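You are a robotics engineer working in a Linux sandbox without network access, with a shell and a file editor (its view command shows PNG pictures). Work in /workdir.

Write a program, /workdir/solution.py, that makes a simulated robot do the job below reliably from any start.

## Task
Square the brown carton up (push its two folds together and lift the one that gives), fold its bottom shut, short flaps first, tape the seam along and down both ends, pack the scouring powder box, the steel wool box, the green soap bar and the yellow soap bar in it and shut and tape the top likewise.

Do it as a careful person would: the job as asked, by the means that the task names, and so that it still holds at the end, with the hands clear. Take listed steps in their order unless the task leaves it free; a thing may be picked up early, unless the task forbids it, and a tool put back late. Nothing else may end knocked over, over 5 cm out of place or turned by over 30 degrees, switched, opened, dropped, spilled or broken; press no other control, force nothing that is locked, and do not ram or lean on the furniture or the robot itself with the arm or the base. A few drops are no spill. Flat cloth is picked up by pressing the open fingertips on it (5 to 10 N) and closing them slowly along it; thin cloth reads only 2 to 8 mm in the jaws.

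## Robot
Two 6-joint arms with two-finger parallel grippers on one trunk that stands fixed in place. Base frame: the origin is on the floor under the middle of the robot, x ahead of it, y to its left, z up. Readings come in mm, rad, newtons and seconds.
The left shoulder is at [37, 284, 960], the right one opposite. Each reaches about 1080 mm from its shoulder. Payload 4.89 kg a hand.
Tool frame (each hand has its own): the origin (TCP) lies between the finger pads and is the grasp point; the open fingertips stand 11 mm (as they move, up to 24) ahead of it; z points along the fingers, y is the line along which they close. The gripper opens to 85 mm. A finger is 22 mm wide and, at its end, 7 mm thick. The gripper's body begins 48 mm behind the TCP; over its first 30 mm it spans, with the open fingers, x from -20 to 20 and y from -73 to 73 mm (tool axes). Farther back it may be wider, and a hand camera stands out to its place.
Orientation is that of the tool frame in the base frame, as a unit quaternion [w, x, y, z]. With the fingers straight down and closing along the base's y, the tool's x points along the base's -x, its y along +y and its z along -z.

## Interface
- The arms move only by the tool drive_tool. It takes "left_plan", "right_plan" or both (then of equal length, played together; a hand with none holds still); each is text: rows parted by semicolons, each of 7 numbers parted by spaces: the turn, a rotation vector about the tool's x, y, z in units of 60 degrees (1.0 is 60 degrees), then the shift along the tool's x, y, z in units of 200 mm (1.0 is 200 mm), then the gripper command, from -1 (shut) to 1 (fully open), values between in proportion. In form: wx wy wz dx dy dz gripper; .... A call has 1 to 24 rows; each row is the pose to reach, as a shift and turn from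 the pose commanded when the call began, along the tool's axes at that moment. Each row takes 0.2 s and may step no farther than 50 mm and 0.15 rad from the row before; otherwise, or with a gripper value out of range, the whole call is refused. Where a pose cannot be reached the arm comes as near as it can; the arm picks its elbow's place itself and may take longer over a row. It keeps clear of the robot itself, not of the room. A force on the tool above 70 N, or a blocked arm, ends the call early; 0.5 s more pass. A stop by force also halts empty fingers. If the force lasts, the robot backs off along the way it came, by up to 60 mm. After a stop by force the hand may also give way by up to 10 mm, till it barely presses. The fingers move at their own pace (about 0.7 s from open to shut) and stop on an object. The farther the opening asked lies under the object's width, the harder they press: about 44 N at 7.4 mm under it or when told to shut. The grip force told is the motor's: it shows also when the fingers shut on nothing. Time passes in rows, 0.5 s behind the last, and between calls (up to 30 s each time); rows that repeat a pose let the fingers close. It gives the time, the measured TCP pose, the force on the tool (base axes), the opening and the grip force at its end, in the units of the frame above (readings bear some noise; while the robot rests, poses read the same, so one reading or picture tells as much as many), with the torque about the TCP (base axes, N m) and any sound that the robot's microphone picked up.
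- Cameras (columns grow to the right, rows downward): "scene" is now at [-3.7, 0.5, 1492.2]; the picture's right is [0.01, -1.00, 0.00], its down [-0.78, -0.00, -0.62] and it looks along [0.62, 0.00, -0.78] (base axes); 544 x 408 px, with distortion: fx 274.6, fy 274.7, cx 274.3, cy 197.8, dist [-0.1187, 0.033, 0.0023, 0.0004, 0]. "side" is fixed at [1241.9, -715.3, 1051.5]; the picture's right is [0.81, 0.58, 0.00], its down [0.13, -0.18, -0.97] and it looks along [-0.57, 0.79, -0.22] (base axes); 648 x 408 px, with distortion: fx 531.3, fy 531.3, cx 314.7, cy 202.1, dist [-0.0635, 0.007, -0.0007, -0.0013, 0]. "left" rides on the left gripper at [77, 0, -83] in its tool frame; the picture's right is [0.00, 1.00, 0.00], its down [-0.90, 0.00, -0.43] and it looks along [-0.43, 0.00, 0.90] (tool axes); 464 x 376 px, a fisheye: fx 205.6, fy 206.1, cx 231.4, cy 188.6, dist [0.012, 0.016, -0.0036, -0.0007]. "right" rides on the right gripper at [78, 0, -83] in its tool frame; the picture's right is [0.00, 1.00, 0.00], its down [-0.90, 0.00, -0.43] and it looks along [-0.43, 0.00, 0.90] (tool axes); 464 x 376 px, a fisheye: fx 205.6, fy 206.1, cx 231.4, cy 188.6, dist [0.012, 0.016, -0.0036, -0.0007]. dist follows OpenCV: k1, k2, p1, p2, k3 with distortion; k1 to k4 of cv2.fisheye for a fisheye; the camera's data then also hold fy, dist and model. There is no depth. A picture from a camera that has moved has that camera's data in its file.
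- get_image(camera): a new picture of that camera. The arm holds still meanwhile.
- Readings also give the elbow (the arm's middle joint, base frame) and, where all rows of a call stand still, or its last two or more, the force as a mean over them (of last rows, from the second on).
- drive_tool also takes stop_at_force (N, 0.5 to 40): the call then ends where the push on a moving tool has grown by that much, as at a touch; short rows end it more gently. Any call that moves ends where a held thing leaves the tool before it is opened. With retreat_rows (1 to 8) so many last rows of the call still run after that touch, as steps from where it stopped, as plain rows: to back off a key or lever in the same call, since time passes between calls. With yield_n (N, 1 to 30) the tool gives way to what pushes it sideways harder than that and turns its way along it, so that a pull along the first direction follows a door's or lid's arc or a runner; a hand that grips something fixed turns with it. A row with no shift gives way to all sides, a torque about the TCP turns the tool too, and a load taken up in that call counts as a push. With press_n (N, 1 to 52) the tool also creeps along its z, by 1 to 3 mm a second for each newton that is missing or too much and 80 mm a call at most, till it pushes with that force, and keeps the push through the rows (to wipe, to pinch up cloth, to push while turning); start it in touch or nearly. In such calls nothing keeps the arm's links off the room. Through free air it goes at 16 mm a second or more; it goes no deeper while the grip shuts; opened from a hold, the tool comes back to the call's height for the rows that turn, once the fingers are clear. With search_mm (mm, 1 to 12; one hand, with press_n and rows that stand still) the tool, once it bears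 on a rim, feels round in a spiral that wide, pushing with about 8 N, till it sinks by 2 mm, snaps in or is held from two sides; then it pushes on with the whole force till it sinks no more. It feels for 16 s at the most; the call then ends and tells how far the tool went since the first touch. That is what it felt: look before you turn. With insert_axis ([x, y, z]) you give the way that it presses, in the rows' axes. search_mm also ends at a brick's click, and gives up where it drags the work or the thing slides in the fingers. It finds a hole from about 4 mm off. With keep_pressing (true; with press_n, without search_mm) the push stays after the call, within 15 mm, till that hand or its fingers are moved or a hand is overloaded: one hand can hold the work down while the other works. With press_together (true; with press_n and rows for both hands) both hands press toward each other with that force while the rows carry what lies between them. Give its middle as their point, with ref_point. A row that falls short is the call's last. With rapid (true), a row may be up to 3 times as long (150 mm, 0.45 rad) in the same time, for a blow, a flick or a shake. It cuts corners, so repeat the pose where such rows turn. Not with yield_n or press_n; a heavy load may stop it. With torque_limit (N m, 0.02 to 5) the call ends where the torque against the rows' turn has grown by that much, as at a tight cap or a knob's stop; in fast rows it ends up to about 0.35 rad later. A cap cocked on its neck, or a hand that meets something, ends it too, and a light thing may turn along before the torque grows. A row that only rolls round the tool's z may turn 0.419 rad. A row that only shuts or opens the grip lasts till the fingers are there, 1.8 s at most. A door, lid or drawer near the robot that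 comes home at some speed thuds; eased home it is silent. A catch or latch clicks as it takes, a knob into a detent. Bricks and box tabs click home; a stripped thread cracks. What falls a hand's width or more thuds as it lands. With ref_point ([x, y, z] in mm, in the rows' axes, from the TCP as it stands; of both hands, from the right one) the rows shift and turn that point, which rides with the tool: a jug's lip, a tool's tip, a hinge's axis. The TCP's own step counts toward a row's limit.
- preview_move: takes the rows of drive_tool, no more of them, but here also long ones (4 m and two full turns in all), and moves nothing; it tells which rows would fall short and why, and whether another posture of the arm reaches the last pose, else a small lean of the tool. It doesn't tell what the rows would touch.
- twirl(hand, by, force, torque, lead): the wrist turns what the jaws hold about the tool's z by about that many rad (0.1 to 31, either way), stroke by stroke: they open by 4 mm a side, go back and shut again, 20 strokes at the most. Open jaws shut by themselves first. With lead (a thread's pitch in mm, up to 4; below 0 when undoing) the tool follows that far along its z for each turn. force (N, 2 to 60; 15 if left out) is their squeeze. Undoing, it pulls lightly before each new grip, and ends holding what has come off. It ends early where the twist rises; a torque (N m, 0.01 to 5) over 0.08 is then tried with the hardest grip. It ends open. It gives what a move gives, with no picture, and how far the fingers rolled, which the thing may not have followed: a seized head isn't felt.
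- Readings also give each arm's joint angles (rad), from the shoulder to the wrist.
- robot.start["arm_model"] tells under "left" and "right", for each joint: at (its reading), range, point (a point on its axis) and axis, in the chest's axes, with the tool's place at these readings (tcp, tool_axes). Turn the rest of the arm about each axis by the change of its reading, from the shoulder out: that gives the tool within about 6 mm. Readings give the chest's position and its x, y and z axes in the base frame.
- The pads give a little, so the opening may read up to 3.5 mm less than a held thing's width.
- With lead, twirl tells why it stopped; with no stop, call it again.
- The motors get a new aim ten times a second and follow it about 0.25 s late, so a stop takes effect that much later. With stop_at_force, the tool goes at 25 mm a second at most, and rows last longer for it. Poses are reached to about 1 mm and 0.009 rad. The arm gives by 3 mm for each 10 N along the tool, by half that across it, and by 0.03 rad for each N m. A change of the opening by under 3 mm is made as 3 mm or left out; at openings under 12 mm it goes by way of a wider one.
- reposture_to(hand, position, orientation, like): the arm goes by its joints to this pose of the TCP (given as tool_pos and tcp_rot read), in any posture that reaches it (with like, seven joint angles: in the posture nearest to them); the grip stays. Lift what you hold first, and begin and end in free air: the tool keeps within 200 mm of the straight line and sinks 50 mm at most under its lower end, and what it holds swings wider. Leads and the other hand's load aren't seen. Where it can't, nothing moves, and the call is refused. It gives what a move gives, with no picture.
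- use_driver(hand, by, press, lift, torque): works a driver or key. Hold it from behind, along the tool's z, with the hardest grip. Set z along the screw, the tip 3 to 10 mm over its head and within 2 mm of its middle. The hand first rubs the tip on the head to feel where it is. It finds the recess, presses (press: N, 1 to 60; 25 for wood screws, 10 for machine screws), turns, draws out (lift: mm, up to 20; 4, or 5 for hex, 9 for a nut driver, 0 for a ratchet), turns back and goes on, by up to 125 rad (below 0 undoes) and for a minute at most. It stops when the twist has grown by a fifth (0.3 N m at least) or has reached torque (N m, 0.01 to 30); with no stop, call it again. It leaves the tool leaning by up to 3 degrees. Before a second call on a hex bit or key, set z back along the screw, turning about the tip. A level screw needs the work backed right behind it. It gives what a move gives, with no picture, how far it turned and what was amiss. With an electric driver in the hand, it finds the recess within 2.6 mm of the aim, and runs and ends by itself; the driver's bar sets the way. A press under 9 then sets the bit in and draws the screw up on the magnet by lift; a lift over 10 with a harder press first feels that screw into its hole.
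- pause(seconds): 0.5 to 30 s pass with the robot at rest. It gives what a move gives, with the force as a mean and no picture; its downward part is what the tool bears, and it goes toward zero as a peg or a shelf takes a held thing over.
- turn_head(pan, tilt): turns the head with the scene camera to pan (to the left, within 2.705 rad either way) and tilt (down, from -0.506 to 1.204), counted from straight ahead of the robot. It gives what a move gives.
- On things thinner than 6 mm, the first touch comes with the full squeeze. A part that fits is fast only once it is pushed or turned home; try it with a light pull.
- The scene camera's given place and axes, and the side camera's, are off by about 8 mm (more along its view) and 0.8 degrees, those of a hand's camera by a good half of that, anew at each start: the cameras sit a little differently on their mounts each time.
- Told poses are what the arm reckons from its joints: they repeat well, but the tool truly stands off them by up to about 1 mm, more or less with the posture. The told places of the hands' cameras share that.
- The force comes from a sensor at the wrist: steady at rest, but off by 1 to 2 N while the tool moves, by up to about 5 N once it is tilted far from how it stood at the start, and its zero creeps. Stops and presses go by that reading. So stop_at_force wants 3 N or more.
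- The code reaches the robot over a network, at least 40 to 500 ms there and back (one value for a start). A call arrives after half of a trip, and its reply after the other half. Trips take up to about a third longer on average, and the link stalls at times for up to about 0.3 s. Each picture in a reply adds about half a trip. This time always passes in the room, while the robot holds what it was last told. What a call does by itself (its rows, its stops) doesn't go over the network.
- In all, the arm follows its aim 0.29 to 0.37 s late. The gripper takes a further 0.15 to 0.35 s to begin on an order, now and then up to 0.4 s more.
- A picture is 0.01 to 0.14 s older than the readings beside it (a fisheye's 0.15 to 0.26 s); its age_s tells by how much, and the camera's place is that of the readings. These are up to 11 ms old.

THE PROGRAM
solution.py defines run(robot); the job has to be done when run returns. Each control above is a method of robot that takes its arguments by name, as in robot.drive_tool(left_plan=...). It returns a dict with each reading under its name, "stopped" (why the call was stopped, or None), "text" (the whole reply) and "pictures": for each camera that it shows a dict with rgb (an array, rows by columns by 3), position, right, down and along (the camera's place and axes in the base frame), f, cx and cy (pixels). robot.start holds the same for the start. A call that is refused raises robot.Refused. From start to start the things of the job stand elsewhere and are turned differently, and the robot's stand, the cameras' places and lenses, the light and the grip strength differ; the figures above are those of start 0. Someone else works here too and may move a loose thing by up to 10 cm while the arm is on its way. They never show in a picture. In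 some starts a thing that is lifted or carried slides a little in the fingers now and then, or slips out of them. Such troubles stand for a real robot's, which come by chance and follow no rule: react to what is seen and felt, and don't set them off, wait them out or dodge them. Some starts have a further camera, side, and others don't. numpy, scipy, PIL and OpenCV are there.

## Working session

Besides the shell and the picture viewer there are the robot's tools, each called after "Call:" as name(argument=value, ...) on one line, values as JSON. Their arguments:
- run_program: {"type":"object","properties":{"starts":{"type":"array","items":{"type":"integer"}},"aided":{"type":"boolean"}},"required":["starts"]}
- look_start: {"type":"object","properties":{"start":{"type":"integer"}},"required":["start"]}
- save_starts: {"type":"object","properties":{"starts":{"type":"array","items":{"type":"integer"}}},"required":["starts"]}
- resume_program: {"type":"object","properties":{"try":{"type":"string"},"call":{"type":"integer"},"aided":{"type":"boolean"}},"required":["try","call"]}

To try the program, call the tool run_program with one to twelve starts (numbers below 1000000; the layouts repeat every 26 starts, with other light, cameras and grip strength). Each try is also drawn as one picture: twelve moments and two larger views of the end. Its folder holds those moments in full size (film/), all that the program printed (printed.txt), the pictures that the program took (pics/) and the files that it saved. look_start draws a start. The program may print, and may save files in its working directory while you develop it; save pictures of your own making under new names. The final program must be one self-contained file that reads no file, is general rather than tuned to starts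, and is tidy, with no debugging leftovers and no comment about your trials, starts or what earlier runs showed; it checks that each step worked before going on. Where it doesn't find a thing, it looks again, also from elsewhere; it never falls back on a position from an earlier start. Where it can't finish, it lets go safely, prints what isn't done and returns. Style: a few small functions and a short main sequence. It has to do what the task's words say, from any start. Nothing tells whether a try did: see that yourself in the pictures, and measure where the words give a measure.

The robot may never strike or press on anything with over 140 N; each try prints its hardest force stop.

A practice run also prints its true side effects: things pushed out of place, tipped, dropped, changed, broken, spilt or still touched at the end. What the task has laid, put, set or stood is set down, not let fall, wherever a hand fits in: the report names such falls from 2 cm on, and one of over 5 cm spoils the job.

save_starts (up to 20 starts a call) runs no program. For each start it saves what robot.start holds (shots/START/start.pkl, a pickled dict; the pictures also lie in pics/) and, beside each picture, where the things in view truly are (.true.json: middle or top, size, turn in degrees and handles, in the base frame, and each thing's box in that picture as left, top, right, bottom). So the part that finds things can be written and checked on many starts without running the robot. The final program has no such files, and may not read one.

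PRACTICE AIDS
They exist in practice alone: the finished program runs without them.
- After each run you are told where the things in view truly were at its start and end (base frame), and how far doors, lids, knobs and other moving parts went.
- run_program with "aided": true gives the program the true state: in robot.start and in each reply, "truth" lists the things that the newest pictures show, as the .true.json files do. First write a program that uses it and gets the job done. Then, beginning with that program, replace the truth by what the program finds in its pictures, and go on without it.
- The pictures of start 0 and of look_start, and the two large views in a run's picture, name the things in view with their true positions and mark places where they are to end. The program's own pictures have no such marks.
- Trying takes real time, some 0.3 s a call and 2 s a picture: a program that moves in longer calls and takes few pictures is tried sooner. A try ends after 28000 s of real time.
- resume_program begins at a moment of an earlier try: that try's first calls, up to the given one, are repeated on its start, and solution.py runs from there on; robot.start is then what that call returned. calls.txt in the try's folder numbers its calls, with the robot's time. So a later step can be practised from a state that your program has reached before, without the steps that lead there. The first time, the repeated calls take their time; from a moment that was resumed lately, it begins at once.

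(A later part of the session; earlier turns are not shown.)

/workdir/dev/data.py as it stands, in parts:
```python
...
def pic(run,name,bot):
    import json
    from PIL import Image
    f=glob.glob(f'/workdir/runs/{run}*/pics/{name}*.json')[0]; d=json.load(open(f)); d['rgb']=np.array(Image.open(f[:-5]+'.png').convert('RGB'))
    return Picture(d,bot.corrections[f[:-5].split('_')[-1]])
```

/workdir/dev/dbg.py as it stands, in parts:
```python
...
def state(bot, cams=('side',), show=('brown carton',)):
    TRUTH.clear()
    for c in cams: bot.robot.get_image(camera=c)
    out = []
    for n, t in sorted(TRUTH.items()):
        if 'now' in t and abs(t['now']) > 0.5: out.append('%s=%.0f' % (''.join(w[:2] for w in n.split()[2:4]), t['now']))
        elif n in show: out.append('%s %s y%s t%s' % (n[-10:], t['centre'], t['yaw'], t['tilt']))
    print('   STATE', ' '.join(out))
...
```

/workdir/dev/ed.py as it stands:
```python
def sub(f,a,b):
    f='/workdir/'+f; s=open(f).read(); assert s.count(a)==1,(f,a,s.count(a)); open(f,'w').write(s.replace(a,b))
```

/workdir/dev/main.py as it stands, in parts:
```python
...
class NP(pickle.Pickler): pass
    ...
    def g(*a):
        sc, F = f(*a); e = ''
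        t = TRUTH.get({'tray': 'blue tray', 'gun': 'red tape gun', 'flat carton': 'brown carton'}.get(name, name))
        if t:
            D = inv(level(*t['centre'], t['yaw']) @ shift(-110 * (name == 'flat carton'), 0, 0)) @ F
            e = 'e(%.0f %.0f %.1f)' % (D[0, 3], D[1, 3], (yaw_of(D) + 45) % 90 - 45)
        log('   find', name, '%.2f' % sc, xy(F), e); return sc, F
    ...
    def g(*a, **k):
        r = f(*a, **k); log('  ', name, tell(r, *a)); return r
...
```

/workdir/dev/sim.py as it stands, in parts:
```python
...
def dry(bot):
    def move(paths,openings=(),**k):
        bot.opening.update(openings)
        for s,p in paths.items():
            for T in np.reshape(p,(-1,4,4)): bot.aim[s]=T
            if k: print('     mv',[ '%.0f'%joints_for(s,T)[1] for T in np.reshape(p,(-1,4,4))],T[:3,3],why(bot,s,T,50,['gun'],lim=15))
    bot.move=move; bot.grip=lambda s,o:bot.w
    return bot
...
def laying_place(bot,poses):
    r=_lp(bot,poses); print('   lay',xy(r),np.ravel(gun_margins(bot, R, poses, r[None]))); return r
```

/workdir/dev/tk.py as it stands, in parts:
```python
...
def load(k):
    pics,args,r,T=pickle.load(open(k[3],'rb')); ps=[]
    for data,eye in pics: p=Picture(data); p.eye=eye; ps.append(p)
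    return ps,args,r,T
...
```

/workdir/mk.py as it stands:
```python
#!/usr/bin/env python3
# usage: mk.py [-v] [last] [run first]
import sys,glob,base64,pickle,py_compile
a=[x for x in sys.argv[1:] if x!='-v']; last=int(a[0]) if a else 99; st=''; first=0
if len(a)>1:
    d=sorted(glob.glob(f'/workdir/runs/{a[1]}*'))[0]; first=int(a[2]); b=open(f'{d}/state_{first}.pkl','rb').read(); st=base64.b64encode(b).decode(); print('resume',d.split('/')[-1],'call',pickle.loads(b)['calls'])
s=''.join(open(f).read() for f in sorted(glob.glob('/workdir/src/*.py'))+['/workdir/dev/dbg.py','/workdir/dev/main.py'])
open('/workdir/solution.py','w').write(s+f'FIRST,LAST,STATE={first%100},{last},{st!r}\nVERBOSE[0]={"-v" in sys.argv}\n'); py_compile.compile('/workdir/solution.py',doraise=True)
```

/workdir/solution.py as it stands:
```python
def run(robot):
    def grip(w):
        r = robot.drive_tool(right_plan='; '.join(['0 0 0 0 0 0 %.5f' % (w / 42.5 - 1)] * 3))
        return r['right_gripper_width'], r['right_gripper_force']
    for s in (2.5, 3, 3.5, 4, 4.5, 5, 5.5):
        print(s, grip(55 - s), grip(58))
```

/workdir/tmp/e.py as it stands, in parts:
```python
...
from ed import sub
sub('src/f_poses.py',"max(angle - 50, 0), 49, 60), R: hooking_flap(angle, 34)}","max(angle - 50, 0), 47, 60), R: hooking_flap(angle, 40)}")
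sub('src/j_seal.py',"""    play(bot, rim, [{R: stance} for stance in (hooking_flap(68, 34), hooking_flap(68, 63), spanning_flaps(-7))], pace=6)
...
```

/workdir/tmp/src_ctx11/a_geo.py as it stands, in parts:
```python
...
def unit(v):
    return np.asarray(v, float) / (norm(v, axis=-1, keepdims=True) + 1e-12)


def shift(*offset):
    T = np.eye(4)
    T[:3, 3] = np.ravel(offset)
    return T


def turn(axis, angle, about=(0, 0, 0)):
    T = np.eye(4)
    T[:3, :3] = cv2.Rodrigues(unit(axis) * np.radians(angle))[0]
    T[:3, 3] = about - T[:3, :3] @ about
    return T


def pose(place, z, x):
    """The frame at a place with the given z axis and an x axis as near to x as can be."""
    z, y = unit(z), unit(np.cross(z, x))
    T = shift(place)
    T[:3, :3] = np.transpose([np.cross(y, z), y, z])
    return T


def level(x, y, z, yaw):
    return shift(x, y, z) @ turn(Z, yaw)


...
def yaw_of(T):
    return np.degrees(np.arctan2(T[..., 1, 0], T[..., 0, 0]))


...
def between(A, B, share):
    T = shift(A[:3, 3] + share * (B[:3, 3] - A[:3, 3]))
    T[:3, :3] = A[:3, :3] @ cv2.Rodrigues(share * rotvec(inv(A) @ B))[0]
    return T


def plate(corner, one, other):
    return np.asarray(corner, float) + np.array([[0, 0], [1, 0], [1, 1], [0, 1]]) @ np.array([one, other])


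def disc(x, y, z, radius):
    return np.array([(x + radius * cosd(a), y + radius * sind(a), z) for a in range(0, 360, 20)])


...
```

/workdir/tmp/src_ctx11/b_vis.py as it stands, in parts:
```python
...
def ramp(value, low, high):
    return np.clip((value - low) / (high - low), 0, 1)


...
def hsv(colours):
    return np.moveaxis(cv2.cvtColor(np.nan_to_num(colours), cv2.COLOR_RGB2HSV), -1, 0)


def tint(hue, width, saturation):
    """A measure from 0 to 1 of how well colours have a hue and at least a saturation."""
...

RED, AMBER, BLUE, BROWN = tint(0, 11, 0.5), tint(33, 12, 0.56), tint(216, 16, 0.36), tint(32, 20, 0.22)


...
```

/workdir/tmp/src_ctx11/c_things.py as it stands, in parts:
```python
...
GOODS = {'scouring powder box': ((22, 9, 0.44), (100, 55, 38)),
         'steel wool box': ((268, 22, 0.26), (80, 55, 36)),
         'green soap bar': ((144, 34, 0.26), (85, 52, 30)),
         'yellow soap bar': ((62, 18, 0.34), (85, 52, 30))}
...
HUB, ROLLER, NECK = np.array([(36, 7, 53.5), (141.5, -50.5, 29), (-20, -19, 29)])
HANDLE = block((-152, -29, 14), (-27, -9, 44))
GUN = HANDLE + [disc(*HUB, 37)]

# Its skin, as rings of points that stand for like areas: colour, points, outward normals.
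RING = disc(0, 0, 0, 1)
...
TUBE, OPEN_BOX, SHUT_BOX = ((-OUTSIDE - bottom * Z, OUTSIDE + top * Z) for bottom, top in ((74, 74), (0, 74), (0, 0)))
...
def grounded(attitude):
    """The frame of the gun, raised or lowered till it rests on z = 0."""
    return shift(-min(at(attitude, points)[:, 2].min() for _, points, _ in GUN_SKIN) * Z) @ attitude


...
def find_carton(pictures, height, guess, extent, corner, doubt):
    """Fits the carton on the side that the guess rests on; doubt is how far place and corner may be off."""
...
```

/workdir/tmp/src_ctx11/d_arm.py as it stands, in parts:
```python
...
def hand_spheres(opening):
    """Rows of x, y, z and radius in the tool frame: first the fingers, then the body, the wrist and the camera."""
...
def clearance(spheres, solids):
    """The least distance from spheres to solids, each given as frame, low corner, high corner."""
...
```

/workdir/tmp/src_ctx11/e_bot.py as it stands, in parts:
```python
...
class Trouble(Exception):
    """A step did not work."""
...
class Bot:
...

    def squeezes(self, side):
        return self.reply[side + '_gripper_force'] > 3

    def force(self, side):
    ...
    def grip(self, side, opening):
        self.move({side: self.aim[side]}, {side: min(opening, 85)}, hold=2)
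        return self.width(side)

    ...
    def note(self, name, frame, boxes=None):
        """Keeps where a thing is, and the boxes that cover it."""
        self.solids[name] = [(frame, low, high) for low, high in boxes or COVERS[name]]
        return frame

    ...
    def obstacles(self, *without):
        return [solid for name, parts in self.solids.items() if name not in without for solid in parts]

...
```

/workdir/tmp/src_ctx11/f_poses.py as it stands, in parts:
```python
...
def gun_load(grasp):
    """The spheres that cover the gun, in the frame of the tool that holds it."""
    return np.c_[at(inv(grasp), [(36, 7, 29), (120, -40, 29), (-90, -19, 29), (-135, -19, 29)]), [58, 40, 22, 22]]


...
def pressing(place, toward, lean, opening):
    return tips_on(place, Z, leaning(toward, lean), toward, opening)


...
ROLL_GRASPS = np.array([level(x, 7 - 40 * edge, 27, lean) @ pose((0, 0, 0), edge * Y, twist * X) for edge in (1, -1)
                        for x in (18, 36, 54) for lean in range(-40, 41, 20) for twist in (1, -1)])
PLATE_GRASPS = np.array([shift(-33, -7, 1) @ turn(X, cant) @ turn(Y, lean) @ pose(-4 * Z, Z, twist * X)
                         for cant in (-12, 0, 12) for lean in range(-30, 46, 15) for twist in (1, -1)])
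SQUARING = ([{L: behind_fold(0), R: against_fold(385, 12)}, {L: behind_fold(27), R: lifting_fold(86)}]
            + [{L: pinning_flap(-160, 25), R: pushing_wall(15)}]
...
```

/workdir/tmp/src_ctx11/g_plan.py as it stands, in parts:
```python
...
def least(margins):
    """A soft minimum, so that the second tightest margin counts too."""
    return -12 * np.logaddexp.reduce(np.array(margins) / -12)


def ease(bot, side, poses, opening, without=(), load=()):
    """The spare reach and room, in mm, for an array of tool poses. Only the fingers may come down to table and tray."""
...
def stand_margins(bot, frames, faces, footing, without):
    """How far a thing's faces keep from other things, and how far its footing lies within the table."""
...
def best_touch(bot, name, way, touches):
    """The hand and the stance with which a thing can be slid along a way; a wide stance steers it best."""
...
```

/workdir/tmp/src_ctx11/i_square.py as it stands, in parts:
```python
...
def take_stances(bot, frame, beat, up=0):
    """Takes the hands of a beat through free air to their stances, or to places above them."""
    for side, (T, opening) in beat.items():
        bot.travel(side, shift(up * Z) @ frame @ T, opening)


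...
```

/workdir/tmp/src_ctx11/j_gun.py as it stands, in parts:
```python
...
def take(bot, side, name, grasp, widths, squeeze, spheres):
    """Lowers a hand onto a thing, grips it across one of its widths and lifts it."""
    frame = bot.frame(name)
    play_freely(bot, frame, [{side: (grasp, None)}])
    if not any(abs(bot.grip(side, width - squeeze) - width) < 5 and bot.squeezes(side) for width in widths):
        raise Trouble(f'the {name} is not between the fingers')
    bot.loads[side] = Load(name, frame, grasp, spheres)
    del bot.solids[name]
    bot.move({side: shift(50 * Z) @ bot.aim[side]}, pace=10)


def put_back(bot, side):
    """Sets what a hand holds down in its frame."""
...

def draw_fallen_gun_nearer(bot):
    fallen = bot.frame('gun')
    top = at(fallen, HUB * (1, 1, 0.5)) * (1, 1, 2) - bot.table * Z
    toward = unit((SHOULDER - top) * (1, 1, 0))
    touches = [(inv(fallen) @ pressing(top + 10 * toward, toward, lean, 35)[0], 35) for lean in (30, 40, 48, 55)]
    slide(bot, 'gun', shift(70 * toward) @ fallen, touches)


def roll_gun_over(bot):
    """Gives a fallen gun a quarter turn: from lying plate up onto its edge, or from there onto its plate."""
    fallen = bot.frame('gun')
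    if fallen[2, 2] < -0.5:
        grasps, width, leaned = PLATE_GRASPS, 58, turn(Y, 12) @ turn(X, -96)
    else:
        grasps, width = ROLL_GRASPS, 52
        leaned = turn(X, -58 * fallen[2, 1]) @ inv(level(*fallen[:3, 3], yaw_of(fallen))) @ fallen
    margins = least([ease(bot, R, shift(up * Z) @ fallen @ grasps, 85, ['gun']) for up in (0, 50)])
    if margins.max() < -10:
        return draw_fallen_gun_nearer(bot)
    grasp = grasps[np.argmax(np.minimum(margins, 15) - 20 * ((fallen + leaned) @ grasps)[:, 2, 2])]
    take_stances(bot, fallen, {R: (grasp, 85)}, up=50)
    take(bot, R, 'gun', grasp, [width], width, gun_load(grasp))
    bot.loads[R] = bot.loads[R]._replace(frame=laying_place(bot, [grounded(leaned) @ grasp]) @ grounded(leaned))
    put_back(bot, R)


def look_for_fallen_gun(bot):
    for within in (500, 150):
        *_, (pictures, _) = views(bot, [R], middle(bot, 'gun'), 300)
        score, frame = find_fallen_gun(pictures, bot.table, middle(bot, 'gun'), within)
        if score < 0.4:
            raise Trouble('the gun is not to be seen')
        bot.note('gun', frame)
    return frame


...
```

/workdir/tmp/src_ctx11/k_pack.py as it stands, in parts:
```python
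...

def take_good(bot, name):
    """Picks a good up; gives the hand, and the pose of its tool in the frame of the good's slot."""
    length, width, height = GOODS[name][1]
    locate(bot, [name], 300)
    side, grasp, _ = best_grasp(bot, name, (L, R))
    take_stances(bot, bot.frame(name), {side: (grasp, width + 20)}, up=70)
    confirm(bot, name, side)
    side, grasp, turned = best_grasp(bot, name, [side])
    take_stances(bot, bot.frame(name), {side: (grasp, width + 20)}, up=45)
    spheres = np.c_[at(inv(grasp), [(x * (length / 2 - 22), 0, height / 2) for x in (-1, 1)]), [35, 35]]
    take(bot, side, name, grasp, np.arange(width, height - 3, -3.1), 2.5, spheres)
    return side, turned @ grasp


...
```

```bash
cd /workdir && python3 - <<'E'
exec(open('dev/ed.py').read())
sub('src/b_vis.py',"""RED, AMBER, BLUE, BROWN = tint(0, 11, 0.5), tint(33, 12, 0.56), tint(216, 16, 0.36), tint(32, 20, 0.22)
""","""AMBER, BLUE, BROWN = tint(33, 12, 0.56), tint(216, 16, 0.36), tint(32, 20, 0.22)


def red(colours):
    \"\"\"Full red, or the light pink that glare makes of it.\"\"\"
    return np.maximum(tint(0, 11, 0.5)(colours), tint(355, 7, 0.26)(colours) * ramp(hsv(colours)[2], 0.7, 0.8))
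""")
import re
for f in ('src/c_things.py','src/j_gun.py'):
    s=open(f).read(); open(f,'w').write(re.sub(r'\bRED\b','red',s))
sub('src/e_bot.py',"""    def squeezes(self, side):
        return self.reply[side + '_gripper_force'] > 3
""","""    def squeezes(self, side, force=1.2):
        return self.reply[side + '_gripper_force'] > force
""")
sub('src/j_gun.py',"""        raise Trouble(f'the {name} is not between the fingers')
""","""        raise Trouble(f'the {name} is not between the fingers')
    if not bot.squeezes(side, 6):
        bot.grip(side, bot.opening[side] - 3.1)
""")
sub('src/j_gun.py',"""def draw_fallen_gun_nearer(bot):
    fallen = bot.frame('gun')
    top = at(fallen, HUB * (1, 1, 0.5)) * (1, 1, 2) - bot.table * Z
    toward = unit((SHOULDER - top) * (1, 1, 0))
    touches = [(inv(fallen) @ pressing(top + 10 * toward, toward, lean, 35)[0], 35) for lean in (30, 40, 48, 55)]
    slide(bot, 'gun', shift(70 * toward) @ fallen, touches)
""","""def pickup_margins(bot, frames, grasps):
    return least([ease(bot, R, shift(up * Z) @ frames @ grasps, 85, ['gun']) for up in (0, 50)])


def drag_fallen_gun(bot, grasps):
    \"\"\"Drags a fallen gun toward a place that is nearer or freer.\"\"\"
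    fallen = bot.frame('gun')
    places = np.array([shift(80 * way) @ fallen for way in RING])
    margins = [pickup_margins(bot, places[:, None], grasps).max(1), *stand_margins(bot, places, GUN, GUN[-1], ['gun'])]
    top = at(fallen, HUB * (1, 1, 0.5)) * (1, 1, 2) - bot.table * Z
    slide(bot, 'gun', places[least(margins).argmax()],
          [(inv(fallen) @ pressing(top + 8 * way, way, lean, 35)[0], 35) for way in RING for lean in (25, 40, 55)])
""")
sub('src/j_gun.py',"""    margins = least([ease(bot, R, shift(up * Z) @ fallen @ grasps, 85, ['gun']) for up in (0, 50)])
    if margins.max() < -10:
        return draw_fallen_gun_nearer(bot)
""","""    margins = pickup_margins(bot, fallen, grasps)
    if margins.max() < -10:
        return drag_fallen_gun(bot, grasps)
""")
sub('src/j_gun.py',"        if score < 0.4:\n","        if score < 0.1:\n")
sub('src/k_pack.py',"""def take_good(bot, name):
""","""def open_above(bot, side, name, grasp, up):
    \"\"\"Brings a hand above a good, opened as wide as the good's neighbours allow.\"\"\"
    frame, width = bot.frame(name), GOODS[name][1][1]
    tips = hand_spheres(width)[:4]
    room = clearance((at(frame @ grasp, tips[:, :3]), tips[:, 3]), bot.obstacles('table', 'tray', name))
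    take_stances(bot, frame, {side: (grasp, width + np.clip(room, 5, 20 - 2 * bot.failures))}, up)


def take_good(bot, name):
""")
sub('src/k_pack.py',"    take_stances(bot, bot.frame(name), {side: (grasp, width + 20)}, up=70)\n","    open_above(bot, side, name, grasp, 70)\n")
sub('src/k_pack.py',"    take_stances(bot, bot.frame(name), {side: (grasp, width + 20)}, up=45)\n","    open_above(bot, side, name, grasp, 45)\n")
E
awk 'length>120 {print FILENAME": "FNR}' src/*.py
cat > tmp/t10.py <<'E'
exec(open('/workdir/dev/sim.py').read())
import time
bot=state('074_start113',8); print(bot.frame('carton')[:3,3],yaw_of(bot.frame('carton')),bot.aim[L][:3,3],bot.table)
ps=[pic('073_start113',k,bot) for k in (240,256)]; K=bot.frame('carton')
sc,K2,_=find_carton(ps,bot.table,shift(740-K[0,3],-153-K[1,3],0)@K,OPEN_BOX,90,(45,2)); print(sc,K2[:3,3],yaw_of(K2))
bot.note('carton',K2,[OPEN_BOX]); bot.aim[L]=K2@inv(K)@bot.aim[L]
s=pickle.load(open('/workdir/runs/074_start113/state_8.pkl','rb')); s['solids']=bot.solids.copy(); s['calls']=195; s['slip']=(950,-300); pickle.dump(s,open('/workdir/runs/073_start113/state_108.pkl','wb'))
bot=dry(bot); fallen(bot,(890,-229),-110,-21.5,-90); bot.aim[R]=PARKED[R]; bot.w=51
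print(pickup_margins(bot,bot.frame('gun'),ROLL_GRASPS).max())
def slide(bot,name,goal,touches):
    way = [between(bot.frame(name), goal, share) for share in np.linspace(0, 1, 5)]
    side,(T,o)=best_touch(bot,name,way,touches); print((goal-way[0])[:3,3],(way[0]@T)[:3,2]*100,[why(bot,side,w@T,35,['gun']) for w in way])
roll_gun_over(bot)
E
python3 tmp/t10.py
```

```text
[ 755. -157.  876.] -17.442545035686443 [ 689. -136.  939.] 749.4537335861077
0.75791353 [ 744. -156.  876.] -12.738582025932665
-22.483020483960622
[ 14. -79.   0.] [-21.  37. -91.] ['sl28 carton:24#2', 'sl25', 'sl22', 'sl18', 'sl14']
```

```bash
cd /workdir && ./mk.py 9 073_start113 108
```

```text
resume 073_start113 call 195
```

Call:
resume_program(try="073_start113", call=195)

```text
start 113: the program ran to its end; ended at 1122 s after 202 calls; force stops 0; side effects: none; picture: runs/078_start113/film.png
truly, at the start (base frame, mm): brown carton middle [837.0, -180.0, 751.0], turned -119.0 degrees; scouring powder box middle [899.0, 143.0, 772.0], turned -88.0 degrees; brown carton inside top [798.0, -158.0, 827.0], turned -119.0 degrees; steel wool box middle [905.0, 43.0, 771.0], turned -84.0 degrees; green soap bar middle [776.0, 136.0, 768.0], turned -85.0 degrees; yellow soap bar middle [781.0, 36.0, 768.0], turned -90.0 degrees; brown carton right bottom flap middle [672.0, -300.0, 753.0], turned to -0.0 degrees (shut 90.0, open 0.0); brown carton back bottom flap middle [686.0, -267.0, 760.0], turned to 0.0 degrees (shut 90.0, open 0.0); brown carton back wall middle [764.0, -311.0, 760.0], turned to 178.0 degrees (shut 90.0, open 0.0); brown carton back top flap middle [841.0, -354.0, 760.0], turned to 0.0 degrees (shut 90.0, open 0.0); brown carton front bottom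 flap middle [759.0, -136.0, 751.0], turned to 0.0 degrees (shut 90.0, open 0.0); red tape gun middle [881.0, -524.0, 778.0], turned 15.0 degrees; brown carton left bottom flap middle [780.0, -108.0, 757.0], turned to 0.0 degrees (shut 90.0, open 0.0); brown carton left wall middle [854.0, -149.0, 757.0], turned to 2.0 degrees (shut 90.0, open 0.0); brown carton front top flap middle [914.0, -223.0, 751.0], turned to 0.0 degrees (shut 90.0, open 0.0); brown carton left top flap middle [928.0, -190.0, 757.0], turned to 0.0 degrees (shut 90.0, open 0.0)
truly, at the end (base frame, mm): brown carton middle [766.0, -76.0, 875.0], turned 167.0 degrees; scouring powder box middle [899.0, 143.0, 772.0], turned -88.0 degrees; brown carton inside top [748.0, -151.0, 920.0], turned 167.0 degrees; steel wool box middle [905.0, 43.0, 771.0], turned -84.0 degrees; green soap bar middle [776.0, 136.0, 768.0], turned -85.0 degrees; yellow soap bar middle [781.0, 36.0, 768.0], turned -90.0 degrees; red tape gun middle [787.0, -526.0, 778.0], turned -140.0 degrees; brown carton back wall middle [729.0, -225.0, 875.0], turned to 90.7 degrees (shut 90.0, open 0.0); brown carton back bottom flap middle [737.0, -188.0, 926.0], turned to 90.2 degrees (shut 90.0, open 0.0); brown carton back top flap middle [729.0, -225.0, 786.0], turned to 0.8 degrees (shut 90.0, open 0.0); brown carton left bottom flap middle [819.0, -168.0, 922.0], turned to 89.9 degrees (shut 90.0, open 0.0); brown carton left wall middle [856.0, -177.0, 875.0], turned to 89.3 degrees (shut 90.0, open 0.0); brown carton right bottom flap middle [676.0, -134.0, 922.0], turned to 89.9 degrees (shut 90.0, open 0.0)
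truly, parts that move: brown carton right bottom flap turns from 90 (shut) to 0 (open) degrees: -0 at the start, -0 to 97.8 on the way, 89.9 at the end; brown carton back bottom flap turns from 90 (shut) to 0 (open) degrees: 0 at the start, 0 to 90.3 on the way, 90.2 at the end; brown carton back wall turns from 90 (shut) to 0 (open) degrees: 178 at the start, 45 to 178 on the way, 90.7 at the end; brown carton back top flap turns from 90 (shut) to 0 (open) degrees: 0 at the start, -0.1 to 3.2 on the way, 0.8 at the end; brown carton front bottom flap turns from 90 (shut) to 0 (open) degrees: 0 at the start, 0 to 90.5 on the way, 90.3 at the end; brown carton left bottom flap turns from 90 (shut) to 0 (open) degrees: 0 at the start, 0 to 92.9 on the way, 89.9 at the end; brown carton left wall turns from 90 (shut) to 0 (open) degrees: 2 at the start, 2 to 135 on the way, 89.3 at the end; brown carton front top flap turns from 90 (shut) to 0 (open) degrees: 0 at the start, -1.3 to 2 on the way, 1.7 at the end
Trying again, since slip.
   RETRY 195 slip
Trying again, since the tape gun does not come to lie on its plate.
   RETRY 312 the tape gun does not come to lie on its plate
```

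```bash
cd /workdir && grep -v "look right" $(ls -d runs/* | tail -1)/log.txt | sed 's/| l- [^|]*//' | cut -c1-150 | head -90
```

```text
STEP 8 tape the bottom call 195 t=598
   RETRY 195 slip
#196 look left
#197 t=605 | r10 [ 544 -234 1058] F[-0.3 -2.3  0.6] w85.1  
   carton 0.74 [ 748. -156.  876.] corner 89.3 None e None 
#199 t=613 | r10 [ 916 -239  985] F[ 0.2 -0.8  0.5] w85.1  
#201 t=615 | r3 [ 894 -346 1026] F[-0.4 -0.5  0.4] w85.1  
#203 t=618 | r4 [ 884 -212 1048] F[ 0.2 -0.6  0.1] w85.1  
   find_fallen_gun 1.61 [ 886. -229.  796.] [-111.  -21.  -90.] [None, None, None]
#205 t=627 | r3 [ 830 -292 1027] F[ 0.2 -0.8 -0.3] w85.1  
#207 t=630 | r3 [ 835 -363 1086] F[ 0.1 -0.1  0.3] w85.1  
#209 t=632 | r3 [ 800 -264 1090] F[ 0.4 -1.1 -0.2] w85.1  
   find_fallen_gun 0.20 [ 889. -229.  796.] [-110.  -21.  -90.] [None, None, None]
#211 t=646 | r15 [ 884 -276  896] F[-0.3  0.3  0.7] w35.2  
#212 t=648 | r1 [ 883 -276  880] F[-0.1  0.7  0.5] w35.2 touch 
#213 t=650 | l1 [ 684 -143  942] F[-2.5  0.7 18.1] w78.9g10  
#214 t=652 | r1 [ 884 -277  879] F[1.  0.6 8.1] w35.6  
#215 t=655 | r9 [ 898 -356  875] F[-0.5  0.7  0.4] w35.2  
#216 t=656 | r1 [ 897 -356  895] F[-0.2  0.2  0. ] w35.2  
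#217 t=661 | r16 [ 848 -369 1027] F[ 0.5 -0.8 -0.2] w85.1  
#219 t=664 | r3 [ 845 -440 1086] F[-0.3 -0.1 -0.1] w85.1  
#221 t=667 | r4 [ 835 -298 1087] F[ 0.5 -0.9 -0.5] w85.1  
   find_fallen_gun 1.18 [ 894. -225.  796.] [-115.  -21.  -90.] [None, None, None]
#223 t=676 | r3 [ 834 -288 1028] F[ 0.1 -0.9  0.2] w85.1  
#225 t=678 | r3 [ 840 -358 1086] F[-0.1 -0.3  0. ] w85.1  
#227 t=681 | r3 [ 804 -260 1090] F[ 0.3 -0.9 -0.1] w85.1  
   find_fallen_gun 0.70 [ 897. -226.  796.] [-115.  -21.  -90.] [None, None, None]
#229 t=694 | r16 [ 888 -272  896] F[-0.2 -0.1  1. ] w35.6  
#230 t=696 | r1 [ 888 -272  880] F[0.  0.6 1. ] w35.6 touch 
#231 t=698 | l1 [ 684 -143  943] F[ 0.4  0.3 17. ] w77.3g8  
#232 t=700 | r1 [ 888 -273  879] F[0.4 1.  7.6] w36.1  
#233 t=703 | r9 [ 902 -352  875] F[-0.1  0.6  0.2] w35.6  
#234 t=704 | r1 [ 902 -351  895] F[-0.3  0.4  0.1] w35.6  
#235 t=708 | r16 [ 849 -364 1027] F[ 0.4 -0.7 -0.4] w85.1  
#237 t=711 | r3 [ 848 -435 1086] F[0.2 0.  0.1] w85.1  
#239 t=714 | r4 [ 838 -295 1085] F[ 0.3 -0.7 -0.1] w85.1  
   find_fallen_gun 1.09 [ 894. -235.  796.] [-124.  -21.  -90.] [None, None, None]
#241 t=724 | r3 [ 826 -293 1027] F[ 0.3 -0.6  0.4] w85.1  
#243 t=727 | r3 [ 830 -364 1086] F[-0.2  0.  -0.1] w85.1  
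#245 t=729 | r3 [ 796 -266 1089] F[ 0.6 -1.1  0.2] w85.1  
   find_fallen_gun 1.03 [ 901. -230.  796.] [-124.  -21.  -90.] [None, None, None]
#247 t=744 | r15 [ 888 -274  895] F[-0.3  0.1  0.7] w35.2  
#248 t=746 | r1 [ 889 -274  878] F[-0.2 -0.1  0.9] w35.6 touch 
#249 t=748 | l1 [ 684 -143  943] F[ 1.3  0.1 16. ] w77.3g6  
#250 t=750 | r1 [ 889 -274  877] F[ 1.2 -0.2  7.2] w36.1  
#251 t=752 | r9 [ 873 -353  873] F[0.  0.8 0.4] w35.2  
#252 t=754 | r1 [ 874 -352  893] F[-0.2  0.5  0. ] w35.2  
#253 t=758 | r16 [ 817 -364 1028] F[ 0.4 -0.3 -0.2] w85.1  
#255 t=761 | r3 [ 816 -434 1087] F[ 0.1 -0.1  0.1] w85.1  
#257 t=764 | r4 [ 805 -293 1086] F[ 0.6 -1.2  0. ] w85.1  
   find_fallen_gun 0.95 [ 893. -243.  796.] [-138.  -21.  -90.] [None, None, None]
#259 t=773 | r3 [ 812 -290 1027] F[ 0.3 -0.7  0.6] w85.1  
#261 t=775 | r3 [ 817 -362 1086] F[-0.3 -0.5  0.5] w85.1  
#263 t=778 | r3 [ 781 -263 1090] F[ 0.2 -1.2  0.4] w85.1  
   find_fallen_gun 1.05 [ 902. -236.  796.] [-138.  -21.  -90.] [None, None, None]
#265 t=792 | r15 [ 882 -274  896] F[-0.3  0.2  1. ] w35.6  
#266 t=794 | r1 [ 883 -274  878] F[0.1 0.  1.4] w35.6 touch 
#267 t=796 | l1 [ 685 -143  943] F[ 4.4 -0.3 17.2] w77.5g7  
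#268 t=797 | r1 [ 882 -274  877] F[-0.4  1.3  9. ] w36.1  
#269 t=800 | r9 [ 869 -353  873] F[0.5 0.8 0.8] w35.2  
#270 t=802 | r1 [ 868 -353  893] F[-0.3  0.1 -0.1] w35.6  
#271 t=806 | r16 [ 808 -360 1028] F[ 0.3 -1.   0. ] w85.1  
#273 t=809 | r3 [ 807 -431 1086] F[-0.3 -0.3  0.1] w85.1  
#275 t=812 | r4 [ 795 -289 1086] F[ 0.2 -1.   0. ] w85.1  
   find_fallen_gun 2.08 [ 924. -327.  774.] [-175.   -1.  180.] [None, None, None]
#277 t=821 | r3 [ 823 -336  983] F[ 0.2 -0.7  0.4] w85.1  
#279 t=824 | r3 [ 824 -408 1041] F[ 0.1 -0.3  0.2] w85.1  
#281 t=826 | r4 [ 850 -290 1050] F[ 0.7 -0.3  0.2] w85.1  
   find_fallen_gun 2.06 [ 924. -327.  774.] [-176.   -1.  180.] [None, None, None]
#283 t=837 | r6 [ 956 -332  856] F[-0.1 -1.3  0.6] w85.1  
#284 t=840 | r2 [ 956 -332  805] F[ 0.1 -1.   0.7] w85.1  
#285 t=842 | r3 [ 956 -332  806] F[ 1.4 -1.2  2.6] w57.5g29  
#286 t=845 | r6 [ 956 -332  855] F[ 0.  -1.5 -3.9] w56.4g27  
   laying_place (817 -538 -82.8) [ 62.  98.  34. 113. 154.]
#287 t=857 | r16 [ 812 -510  878] F[-2.4 -4.3 -3.2] w56.4g26  
#288 t=860 | r2 [ 812 -510  837] F[-2.2 -4.5 -1.9] w56.4g26 touch 
#289 t=862 | l1 [ 684 -144  944] F[ 0.9  0.  18.6] w76.8g8 | r- [ 812 -510  838] F[-2.6 -4.6 -0.4] w56.4g26  
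#290 t=864 | r3 [ 811 -510  837] F[-2.8 -4.5  0.7] w82.1  
#291 t=866 | r2 [ 759 -535  852] F[-2.5 -4.6  0.7] w82.1  
#292 t=873 | r18 [ 820 -593 1012] F[ 0.4 -1.3 -0.3] w84.9  
#294 t=876 | r3 [ 798 -661 1071] F[-0.1 -0.3 -0.5] w84.9  
#296 t=879 | r4 [ 830 -522 1072] F[ 0.3 -0.9  0.1] w84.9  
   find_fallen_gun 1.65 [ 836. -482.  796.] [-61. -21. -90.] [None, None, None]
#298 t=889 | r3 [ 832 -534 1028] F[ 0.2 -1.1  0.7] w84.9  
#300 t=891 | r3 [ 816 -603 1086] F[ 0.1 -0.6 -0.2] w84.9  
#302 t=894 | r4 [ 837 -462 1087] F[ 0.2 -1.1  0. ] w84.9  
   find_fallen_gun 1.86 [ 834. -482.  796.] [-62. -21. -90.] [None, None, None]
#304 t=906 | r17 [ 834 -488  884] F[ 0.1 -0.5  0.6] w84.9  
#305 t=909 | r2 [ 834 -488  834] F[ 0.4 -0.5  0.8] w84.9  
#306 t=911 | r3 [ 834 -488  834] F[ 1.8 -0.8  2.3] w54.1g29  
```

```bash
cd /workdir && python3 - <<'E'
exec(open('dev/ed.py').read())
sub('src/j_gun.py','''    """Drags a fallen gun toward a place that is nearer or freer."""
    fallen = bot.frame('gun')
    places = np.array([shift(80 * way) @ fallen for way in RING])
''','''    """Drags a fallen gun to where it is nearer or freer; one on its edge only sideways, so that it tips over."""
    fallen = bot.frame('gun')
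    places = np.array([shift(80 * way) @ fallen for way in RING if abs((way + Z) @ fallen[:3, 2]) > 0.6])
''')
E
python3 tmp/t10.py; ./mk.py 9 073_start113 108
```

```text
[ 755. -157.  876.] -17.442545035686443 [ 689. -136.  939.] 749.4537335861077
0.75791353 [ 744. -156.  876.] -12.738582025932665
-22.483020483960622
[ 40. -69.   0.] [-11.  63. -77.] ['sl64 carton:18#2', 'sl53', 'sl42', 'sl30', 'sl18']
resume 073_start113 call 195
```

Call:
resume_program(try="073_start113", call=195)

```text
start 113: the program ran to its end; ended at 1763 s after 444 calls; force stops 0; side effects: carton back bottom is still touched; carton front bottom is still touched; picture: runs/079_start113/film.png
truly, at the start (base frame, mm): brown carton middle [837.0, -180.0, 751.0], turned -119.0 degrees; scouring powder box middle [899.0, 143.0, 772.0], turned -88.0 degrees; brown carton inside top [798.0, -158.0, 827.0], turned -119.0 degrees; steel wool box middle [905.0, 43.0, 771.0], turned -84.0 degrees; green soap bar middle [776.0, 136.0, 768.0], turned -85.0 degrees; yellow soap bar middle [781.0, 36.0, 768.0], turned -90.0 degrees; brown carton right bottom flap middle [672.0, -300.0, 753.0], turned to -0.0 degrees (shut 90.0, open 0.0); brown carton back bottom flap middle [686.0, -267.0, 760.0], turned to 0.0 degrees (shut 90.0, open 0.0); brown carton back wall middle [764.0, -311.0, 760.0], turned to 178.0 degrees (shut 90.0, open 0.0); brown carton back top flap middle [841.0, -354.0, 760.0], turned to 0.0 degrees (shut 90.0, open 0.0); brown carton front bottom flap middle [759.0, -136.0, 751.0], turned to 0.0 degrees (shut 90.0, open 0.0); red tape gun middle [881.0, -524.0, 778.0], turned 15.0 degrees; brown carton left bottom flap middle [780.0, -108.0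, 757.0], turned to 0.0 degrees (shut 90.0, open 0.0); brown carton left wall middle [854.0, -149.0, 757.0], turned to 2.0 degrees (shut 90.0, open 0.0); brown carton front top flap middle [914.0, -223.0, 751.0], turned to 0.0 degrees (shut 90.0, open 0.0); brown carton left top flap middle [928.0, -190.0, 757.0], turned to 0.0 degrees (shut 90.0, open 0.0)
truly, at the end (base frame, mm): brown carton middle [765.0, -80.0, 875.0], turned 166.0 degrees; scouring powder box middle [898.0, 148.0, 772.0], turned -86.0 degrees; brown carton inside top [747.0, -155.0, 920.0], turned 166.0 degrees; steel wool box middle [905.0, 48.0, 771.0], turned -82.0 degrees; green soap bar middle [774.0, 139.0, 768.0], turned -84.0 degrees; yellow soap bar middle [782.0, 38.0, 768.0], turned -89.0 degrees; brown carton right bottom flap middle [674.0, -138.0, 922.0], turned to 89.7 degrees (shut 90.0, open 0.0); brown carton back bottom flap middle [735.0, -192.0, 926.0], turned to 90.0 degrees (shut 90.0, open 0.0); brown carton front bottom flap middle [756.0, -117.0, 926.0], turned to 90.0 degrees (shut 90.0, open 0.0); brown carton right wall middle [637.0, -128.0, 875.0], turned to 88.7 degrees (shut 90.0, open 0.0); brown carton back wall middle [726.0, -229.0, 875.0], turned to 91.3 degrees (shut 90.0, open 0.0); brown carton left wall middle [854.0, -181.0, 875.0], turned to 88.7 degrees (shut 90.0, open 0.0); red tape gun middle [914.0, -153.0, 798.0], turned -107.0 degrees; brown carton right top flap middle [637.0, -128.0, 790.0], turned to 0.0 degrees (shut 90.0, open 0.0); brown carton left top flap middle [854.0, -181.0, 790.0], turned to 0.8 degrees (shut 90.0, open 0.0); brown carton back top flap middle [726.0, -228.0, 786.0], turned to 1.2 degrees (shut 90.0, open 0.0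)
truly, parts that move: brown carton right bottom flap turns from 90 (shut) to 0 (open) degrees: -0 at the start, -0 to 90 on the way, 89.7 at the end; brown carton back bottom flap turns from 90 (shut) to 0 (open) degrees: 0 at the start, 0 to 90.3 on the way, 90 at the end; brown carton back wall turns from 90 (shut) to 0 (open) degrees: 178 at the start, 90.9 to 178 on the way, 91.3 at the end; brown carton back top flap turns from 90 (shut) to 0 (open) degrees: 0 at the start, 0 to 2.4 on the way, 1.2 at the end; brown carton front bottom flap turns from 90 (shut) to 0 (open) degrees: 0 at the start, 0 to 90.3 on the way, 90 at the end; brown carton left bottom flap turns from 90 (shut) to 0 (open) degrees: 0 at the start, 0 to 90 on the way, 89.7 at the end; brown carton left wall turns from 90 (shut) to 0 (open) degrees: 2 at the start, 2 to 89.1 on the way, 88.7 at the end; brown carton front top flap turns from 90 (shut) to 0 (open) degrees: 0 at the start, 0 to 1.1 on the way, 0.3 at the end
Trying again, since slip.
   RETRY 195 slip
Trying again, since the tape gun does not come to lie on its plate.
   RETRY 306 the tape gun does not come to lie on its plate
Trying again, since the tape gun does not come to lie on its plate.
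   RETRY 417 the tape gun does not come to lie on its plate
Trying again, since the tape gun does not come to lie on its plate.
   RETRY 528 the tape gun does not come to lie on its plate
FAILED step 8 tape the bottom call 639 the tape gun does not come to lie on its plate locate_gun(bot)
```

```bash
cd /workdir && grep  "find_fallen\|laying\|RETRY\|roll \|find gun" $(ls -d runs/* | tail -1)/log.txt | cut -c1-100
```

```text
   RETRY 195 slip
   find_fallen_gun 1.62 [ 886. -229.  796.] [-111.  -21.  -90.] [None, None, None]
   find_fallen_gun 0.23 [ 889. -229.  796.] [-110.  -21.  -90.] [None, None, None]
   find_fallen_gun 1.27 [ 892. -219.  796.] [-108.  -21.  -90.] [None, None, None]
   find_fallen_gun 0.23 [ 895. -215.  796.] [-108.  -21.  -90.] [None, None, None]
   find_fallen_gun 1.42 [ 902. -204.  796.] [-104.  -21.  -90.] [None, None, None]
   find_fallen_gun 0.50 [ 903. -207.  796.] [-105.  -21.  -90.] [None, None, None]
   find_fallen_gun 1.27 [ 905. -189.  796.] [-102.  -21.  -90.] [None, None, None]
   find_fallen_gun 0.37 [ 906. -190.  796.] [-102.  -21.  -90.] [None, None, None]
   find_fallen_gun 1.26 [ 906. -177.  796.] [-101.  -21.  -90.] [None, None, None]
   find_fallen_gun 0.46 [ 907. -178.  796.] [-100.  -21.  -90.] [None, None, None]
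   find_fallen_gun 1.25 [ 907. -170.  796.] [-100.  -21.  -90.] [None, None, None]
   find_fallen_gun 0.22 [ 908. -170.  796.] [-106.  -21.  -90.] [None, None, None]
   RETRY 306 the tape gun does not come to lie on its plate
   find_fallen_gun 1.44 [ 909. -169.  796.] [-100.  -21.  -90.] [None, None, None]
   find_fallen_gun 0.31 [ 909. -167.  796.] [-105.  -21.  -90.] [None, None, None]
   find_fallen_gun 1.43 [ 912. -175.  796.] [-100.  -21.  -90.] [None, None, None]
   find_fallen_gun 0.42 [ 913. -175.  796.] [-102.  -21.  -90.] [None, None, None]
   find_fallen_gun 1.30 [ 914. -166.  796.] [-102.  -21.  -90.] [None, None, None]
   find_fallen_gun 0.64 [ 917. -167.  796.] [-105.  -21.  -90.] [None, None, None]
   find_fallen_gun 1.39 [ 916. -164.  796.] [-100.  -21.  -90.] [None, None, None]
   find_fallen_gun 0.77 [ 918. -164.  796.] [-101.  -21.  -90.] [None, None, None]
   find_fallen_gun 1.35 [ 919. -161.  796.] [-106.  -21.  -90.] [None, None, None]
   find_fallen_gun 1.09 [ 920. -163.  796.] [-106.  -21.  -90.] [None, None, None]
   find_fallen_gun 1.38 [ 917. -162.  796.] [-104.  -21.  -90.] [None, None, None]
   find_fallen_gun 0.89 [ 918. -166.  796.] [-106.  -21.  -90.] [None, None, None]
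   RETRY 417 the tape gun does not come to lie on its plate
   find_fallen_gun 1.31 [ 918. -162.  796.] [-105.  -21.  -90.] [None, None, None]
   find_fallen_gun 0.97 [ 919. -163.  796.] [-107.  -21.  -90.] [None, None, None]
   find_fallen_gun 1.31 [ 918. -159.  796.] [-107.  -21.  -90.] [None, None, None]
   find_fallen_gun 0.98 [ 915. -161.  796.] [-110.  -21.  -90.] [None, None, None]
   find_fallen_gun 1.31 [ 923. -159.  796.] [-108.  -21.  -90.] [None, None, None]
   find_fallen_gun 1.24 [ 924. -160.  796.] [-108.  -21.  -90.] [None, None, None]
   find_fallen_gun 1.40 [ 924. -158.  796.] [-107.  -21.  -90.] [None, None, None]
   find_fallen_gun 1.28 [ 924. -160.  796.] [-107.  -21.  -90.] [None, None, None]
   find_fallen_gun 1.40 [ 921. -159.  796.] [-106.  -21.  -90.] [None, None, None]
   find_fallen_gun 1.16 [ 921. -161.  796.] [-106.  -21.  -90.] [None, None, None]
   find_fallen_gun 1.34 [ 922. -156.  796.] [-105.  -21.  -90.] [None, None, None]
   find_fallen_gun 1.14 [ 923. -159.  796.] [-106.  -21.  -90.] [None, None, None]
   RETRY 528 the tape gun does not come to lie on its plate
   find_fallen_gun 1.43 [ 922. -157.  796.] [-102.  -21.  -90.] [None, None, None]
   find_fallen_gun 1.14 [ 922. -162.  796.] [-103.  -21.  -90.] [None, None, None]
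   find_fallen_gun 1.42 [ 920. -159.  796.] [-103.  -21.  -90.] [None, None, None]
   find_fallen_gun 1.03 [ 920. -163.  796.] [-104.  -21.  -90.] [None, None, None]
   find_fallen_gun 1.35 [ 920. -156.  796.] [-104.  -21.  -90.] [None, None, None]
   find_fallen_gun 0.98 [ 919. -162.  796.] [-105.  -21.  -90.] [None, None, None]
   find_fallen_gun 1.30 [ 921. -158.  796.] [-106.  -21.  -90.] [None, None, None]
   find_fallen_gun 1.17 [ 921. -160.  796.] [-107.  -21.  -90.] [None, None, None]
   find_fallen_gun 1.36 [ 920. -154.  796.] [-104.  -21.  -90.] [None, None, None]
   find_fallen_gun 1.04 [ 920. -160.  796.] [-106.  -21.  -90.] [None, None, None]
   find_fallen_gun 1.29 [ 918. -154.  796.] [-106.  -21.  -90.] [None, None, None]
   find_fallen_gun 0.93 [ 917. -156.  796.] [-109.  -21.  -90.] [None, None, None]
```

```bash
cd /workdir && python3 - <<'E'
s=open('src/j_gun.py').read()
a=s.index('def pickup_margins'); b=s.index('def look_for_fallen_gun')
s=s[:a]+'''def pickup_margins(bot, frames, grasps):
    return least([ease(bot, R, shift(up * Z) @ frames @ grasps, 85, ['gun']) for up in (0, 50)])


def move_fallen_gun(bot, grasp, goal, spheres=()):
    take_stances(bot, bot.frame('gun'), {R: (grasp, 85)}, up=50)
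    take(bot, R, 'gun', grasp, GUN_WIDTHS, 22, spheres)
    bot.loads[R] = bot.loads[R]._replace(frame=goal)
    put_back(bot, R)


def tow_gun(bot, grasps):
    """Tows a fallen gun by its handle or its roller to where it is nearer or freer for one of the grasps."""
    fallen = bot.frame('gun')
    places = np.array([shift(80 * way) @ fallen for way in RING])
    goal = places[least([pickup_margins(bot, places[:, None], grasps).max(1),
                         *stand_margins(bot, places, GUN, GUN[-1], ['gun'])]).argmax()]
    holds = inv(fallen) @ [level(x, y, max(z, bot.table + 30), yaw_of(fallen)) @ attitude
                           for x, y, z in at(fallen, TOW_POINTS) for attitude in TOW_ATTITUDES]
    move_fallen_gun(bot, holds[least([pickup_margins(bot, frame, holds) for frame in (fallen, goal)]).argmax()], goal)


def roll_gun_over(bot):
    """Gives a fallen gun a quarter turn: from lying plate up onto its edge, or from there onto its plate."""
    fallen = bot.frame('gun')
    if fallen[2, 2] < -0.5:
        grasps, leaned = PLATE_GRASPS, turn(Y, 12) @ turn(X, -96)
    else:
        grasps, leaned = ROLL_GRASPS, turn(X, -58 * fallen[2, 1]) @ inv(level(*fallen[:3, 3], yaw_of(fallen))) @ fallen
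    margins = pickup_margins(bot, fallen, grasps)
    if margins.max() < -10:
        return tow_gun(bot, grasps)
    grasp = grasps[np.argmax(np.minimum(margins, 15) - 20 * ((fallen + leaned) @ grasps)[:, 2, 2])]
    move_fallen_gun(bot, grasp, laying_place(bot, [grounded(leaned) @ grasp]) @ grounded(leaned), gun_load(grasp))


'''+s[b:]
open('src/j_gun.py','w').write(s)
exec(open('dev/ed.py').read())
sub('src/f_poses.py',"SQUARING = (","""TOW_POINTS = [(-130, -19, 29), (-70, -19, 29), ROLLER]
TOW_ATTITUDES = [turn(X, cant) @ turn(Y, lean) @ pose((0, 0, 0), -Z, twist * X)
                 for cant in (0, -20, 20) for lean in range(-60, 61, 20) for twist in (1, -1)]
SQUARING = (""")
sub('src/c_things.py',"GUN = HANDLE + [disc(*HUB, 37)]\n","GUN = HANDLE + [disc(*HUB, 37)]\nGUN_WIDTHS = (58, 52, 30, 22)  # across its head, its roll and both ways across its handle\n")
E
awk 'length>120 {print FILENAME": "FNR}' src/*.py
cat > tmp/t11.py <<'E'
exec(open('/workdir/dev/sim.py').read())
def move_fallen_gun(bot,g,goal,sp=()):
    F=bot.frame('gun'); print('  ',len(sp),g[:3,3],(F@g)[:3,2]*100,(goal-F)[:3,3],why(bot,R,F@g,85,['gun']),'|',why(bot,R,goal@g,85,['gun'])); bot.note('gun',goal); return len(sp)
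for run,k,c,e in (('073_start113',108,(890,-229),(-110,-21.5,-90)),('073_start113',108,(918,-155),(-107,-21.5,-90)),('064_start73',8,(1090,-210),(155,-21.5,-90)),('064_start71',8,(1110,-400),(90,-1,180)),('064_start71',8,(1140,-400),(0,-1,180))):
    bot=dry(state(run,k)); fallen(bot,c,*e); bot.aim[R]=PARKED[R]; print(run,c,e)
    for i in range(2): roll_gun_over(bot)
E
python3 tmp/t11.py; ./mk.py 9 073_start113 108
```

```text
073_start113 (890, -229) (-110, -21.5, -90)
   0 [142. -50.  29.] [ 12.  32. -94.] [ 14. -79.   0.] sl146 | sl129
   lay ( 802 -544 -127) [ 62.  87.  43. 125.  98.]
   4 [ 36. -33.  27.] [  -1.   -2. -100.] [ -74. -246.  -25.] sl74 carton:31#8 | sl187
073_start113 (918, -155) (-107, -21.5, -90)
   0 [142. -50.  29.] [  9.  88. -47.] [ 40. -69.   0.] sl71 carton:-6#5 | sl63
   lay ( 884 -530  -65) [ 62.  98.  37. 111. 199.]
   4 [ 18. -33.  27.] [  9.  30. -95.] [ -46. -314.  -25.] sl40 carton:32#8 | sl88
064_start73 (1090, -210) (155, -21.5, -90)
   0 [141. -50.  29.] [ 45.  15. -88.] [-75. -27.   0.] sl61 | sl103 carton:26#18
   lay ( 951 -189  -73) [ 4.  9. 35. 18. 25.]
   4 [ 54. -33.  27.] [ 29. -13. -95.] [-76.  22. -25.] sl36 | sl157
064_start71 (1110, -400) (90, -1, 180)
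   0 [142. -50.  26.] [ 32.  34. -88.] [-80.   0.   0.] sl-5 leaflet:7#1 | sl76
   lay ( 853 -520  -81) [ 62.  97.  38. 112. 165.]
   4 [-33.  -8.  -3.] [ 21.   2. -98.] [-177. -119.   19.] sl11 | sl151
064_start71 (1140, -400) (0, -1, 180)
   lay ( 824 -499  -67) [ 63.  97.  31. 125. 120.]
   4 [-36.  -7.  -2.] [ 72.  -0. -69.] [-316.  -99.   19.] sl23 table:31#16 leaflet:3#3 | sl101 table:28#9
   lay ( 877 -501  -50) [ 63.  95.  54. 105. 155.]
   4 [ 18. -33.  27.] [ -4. -17. -99.] [ 54.  -2. -37.] sl107 | sl114
resume 073_start113 call 195
```

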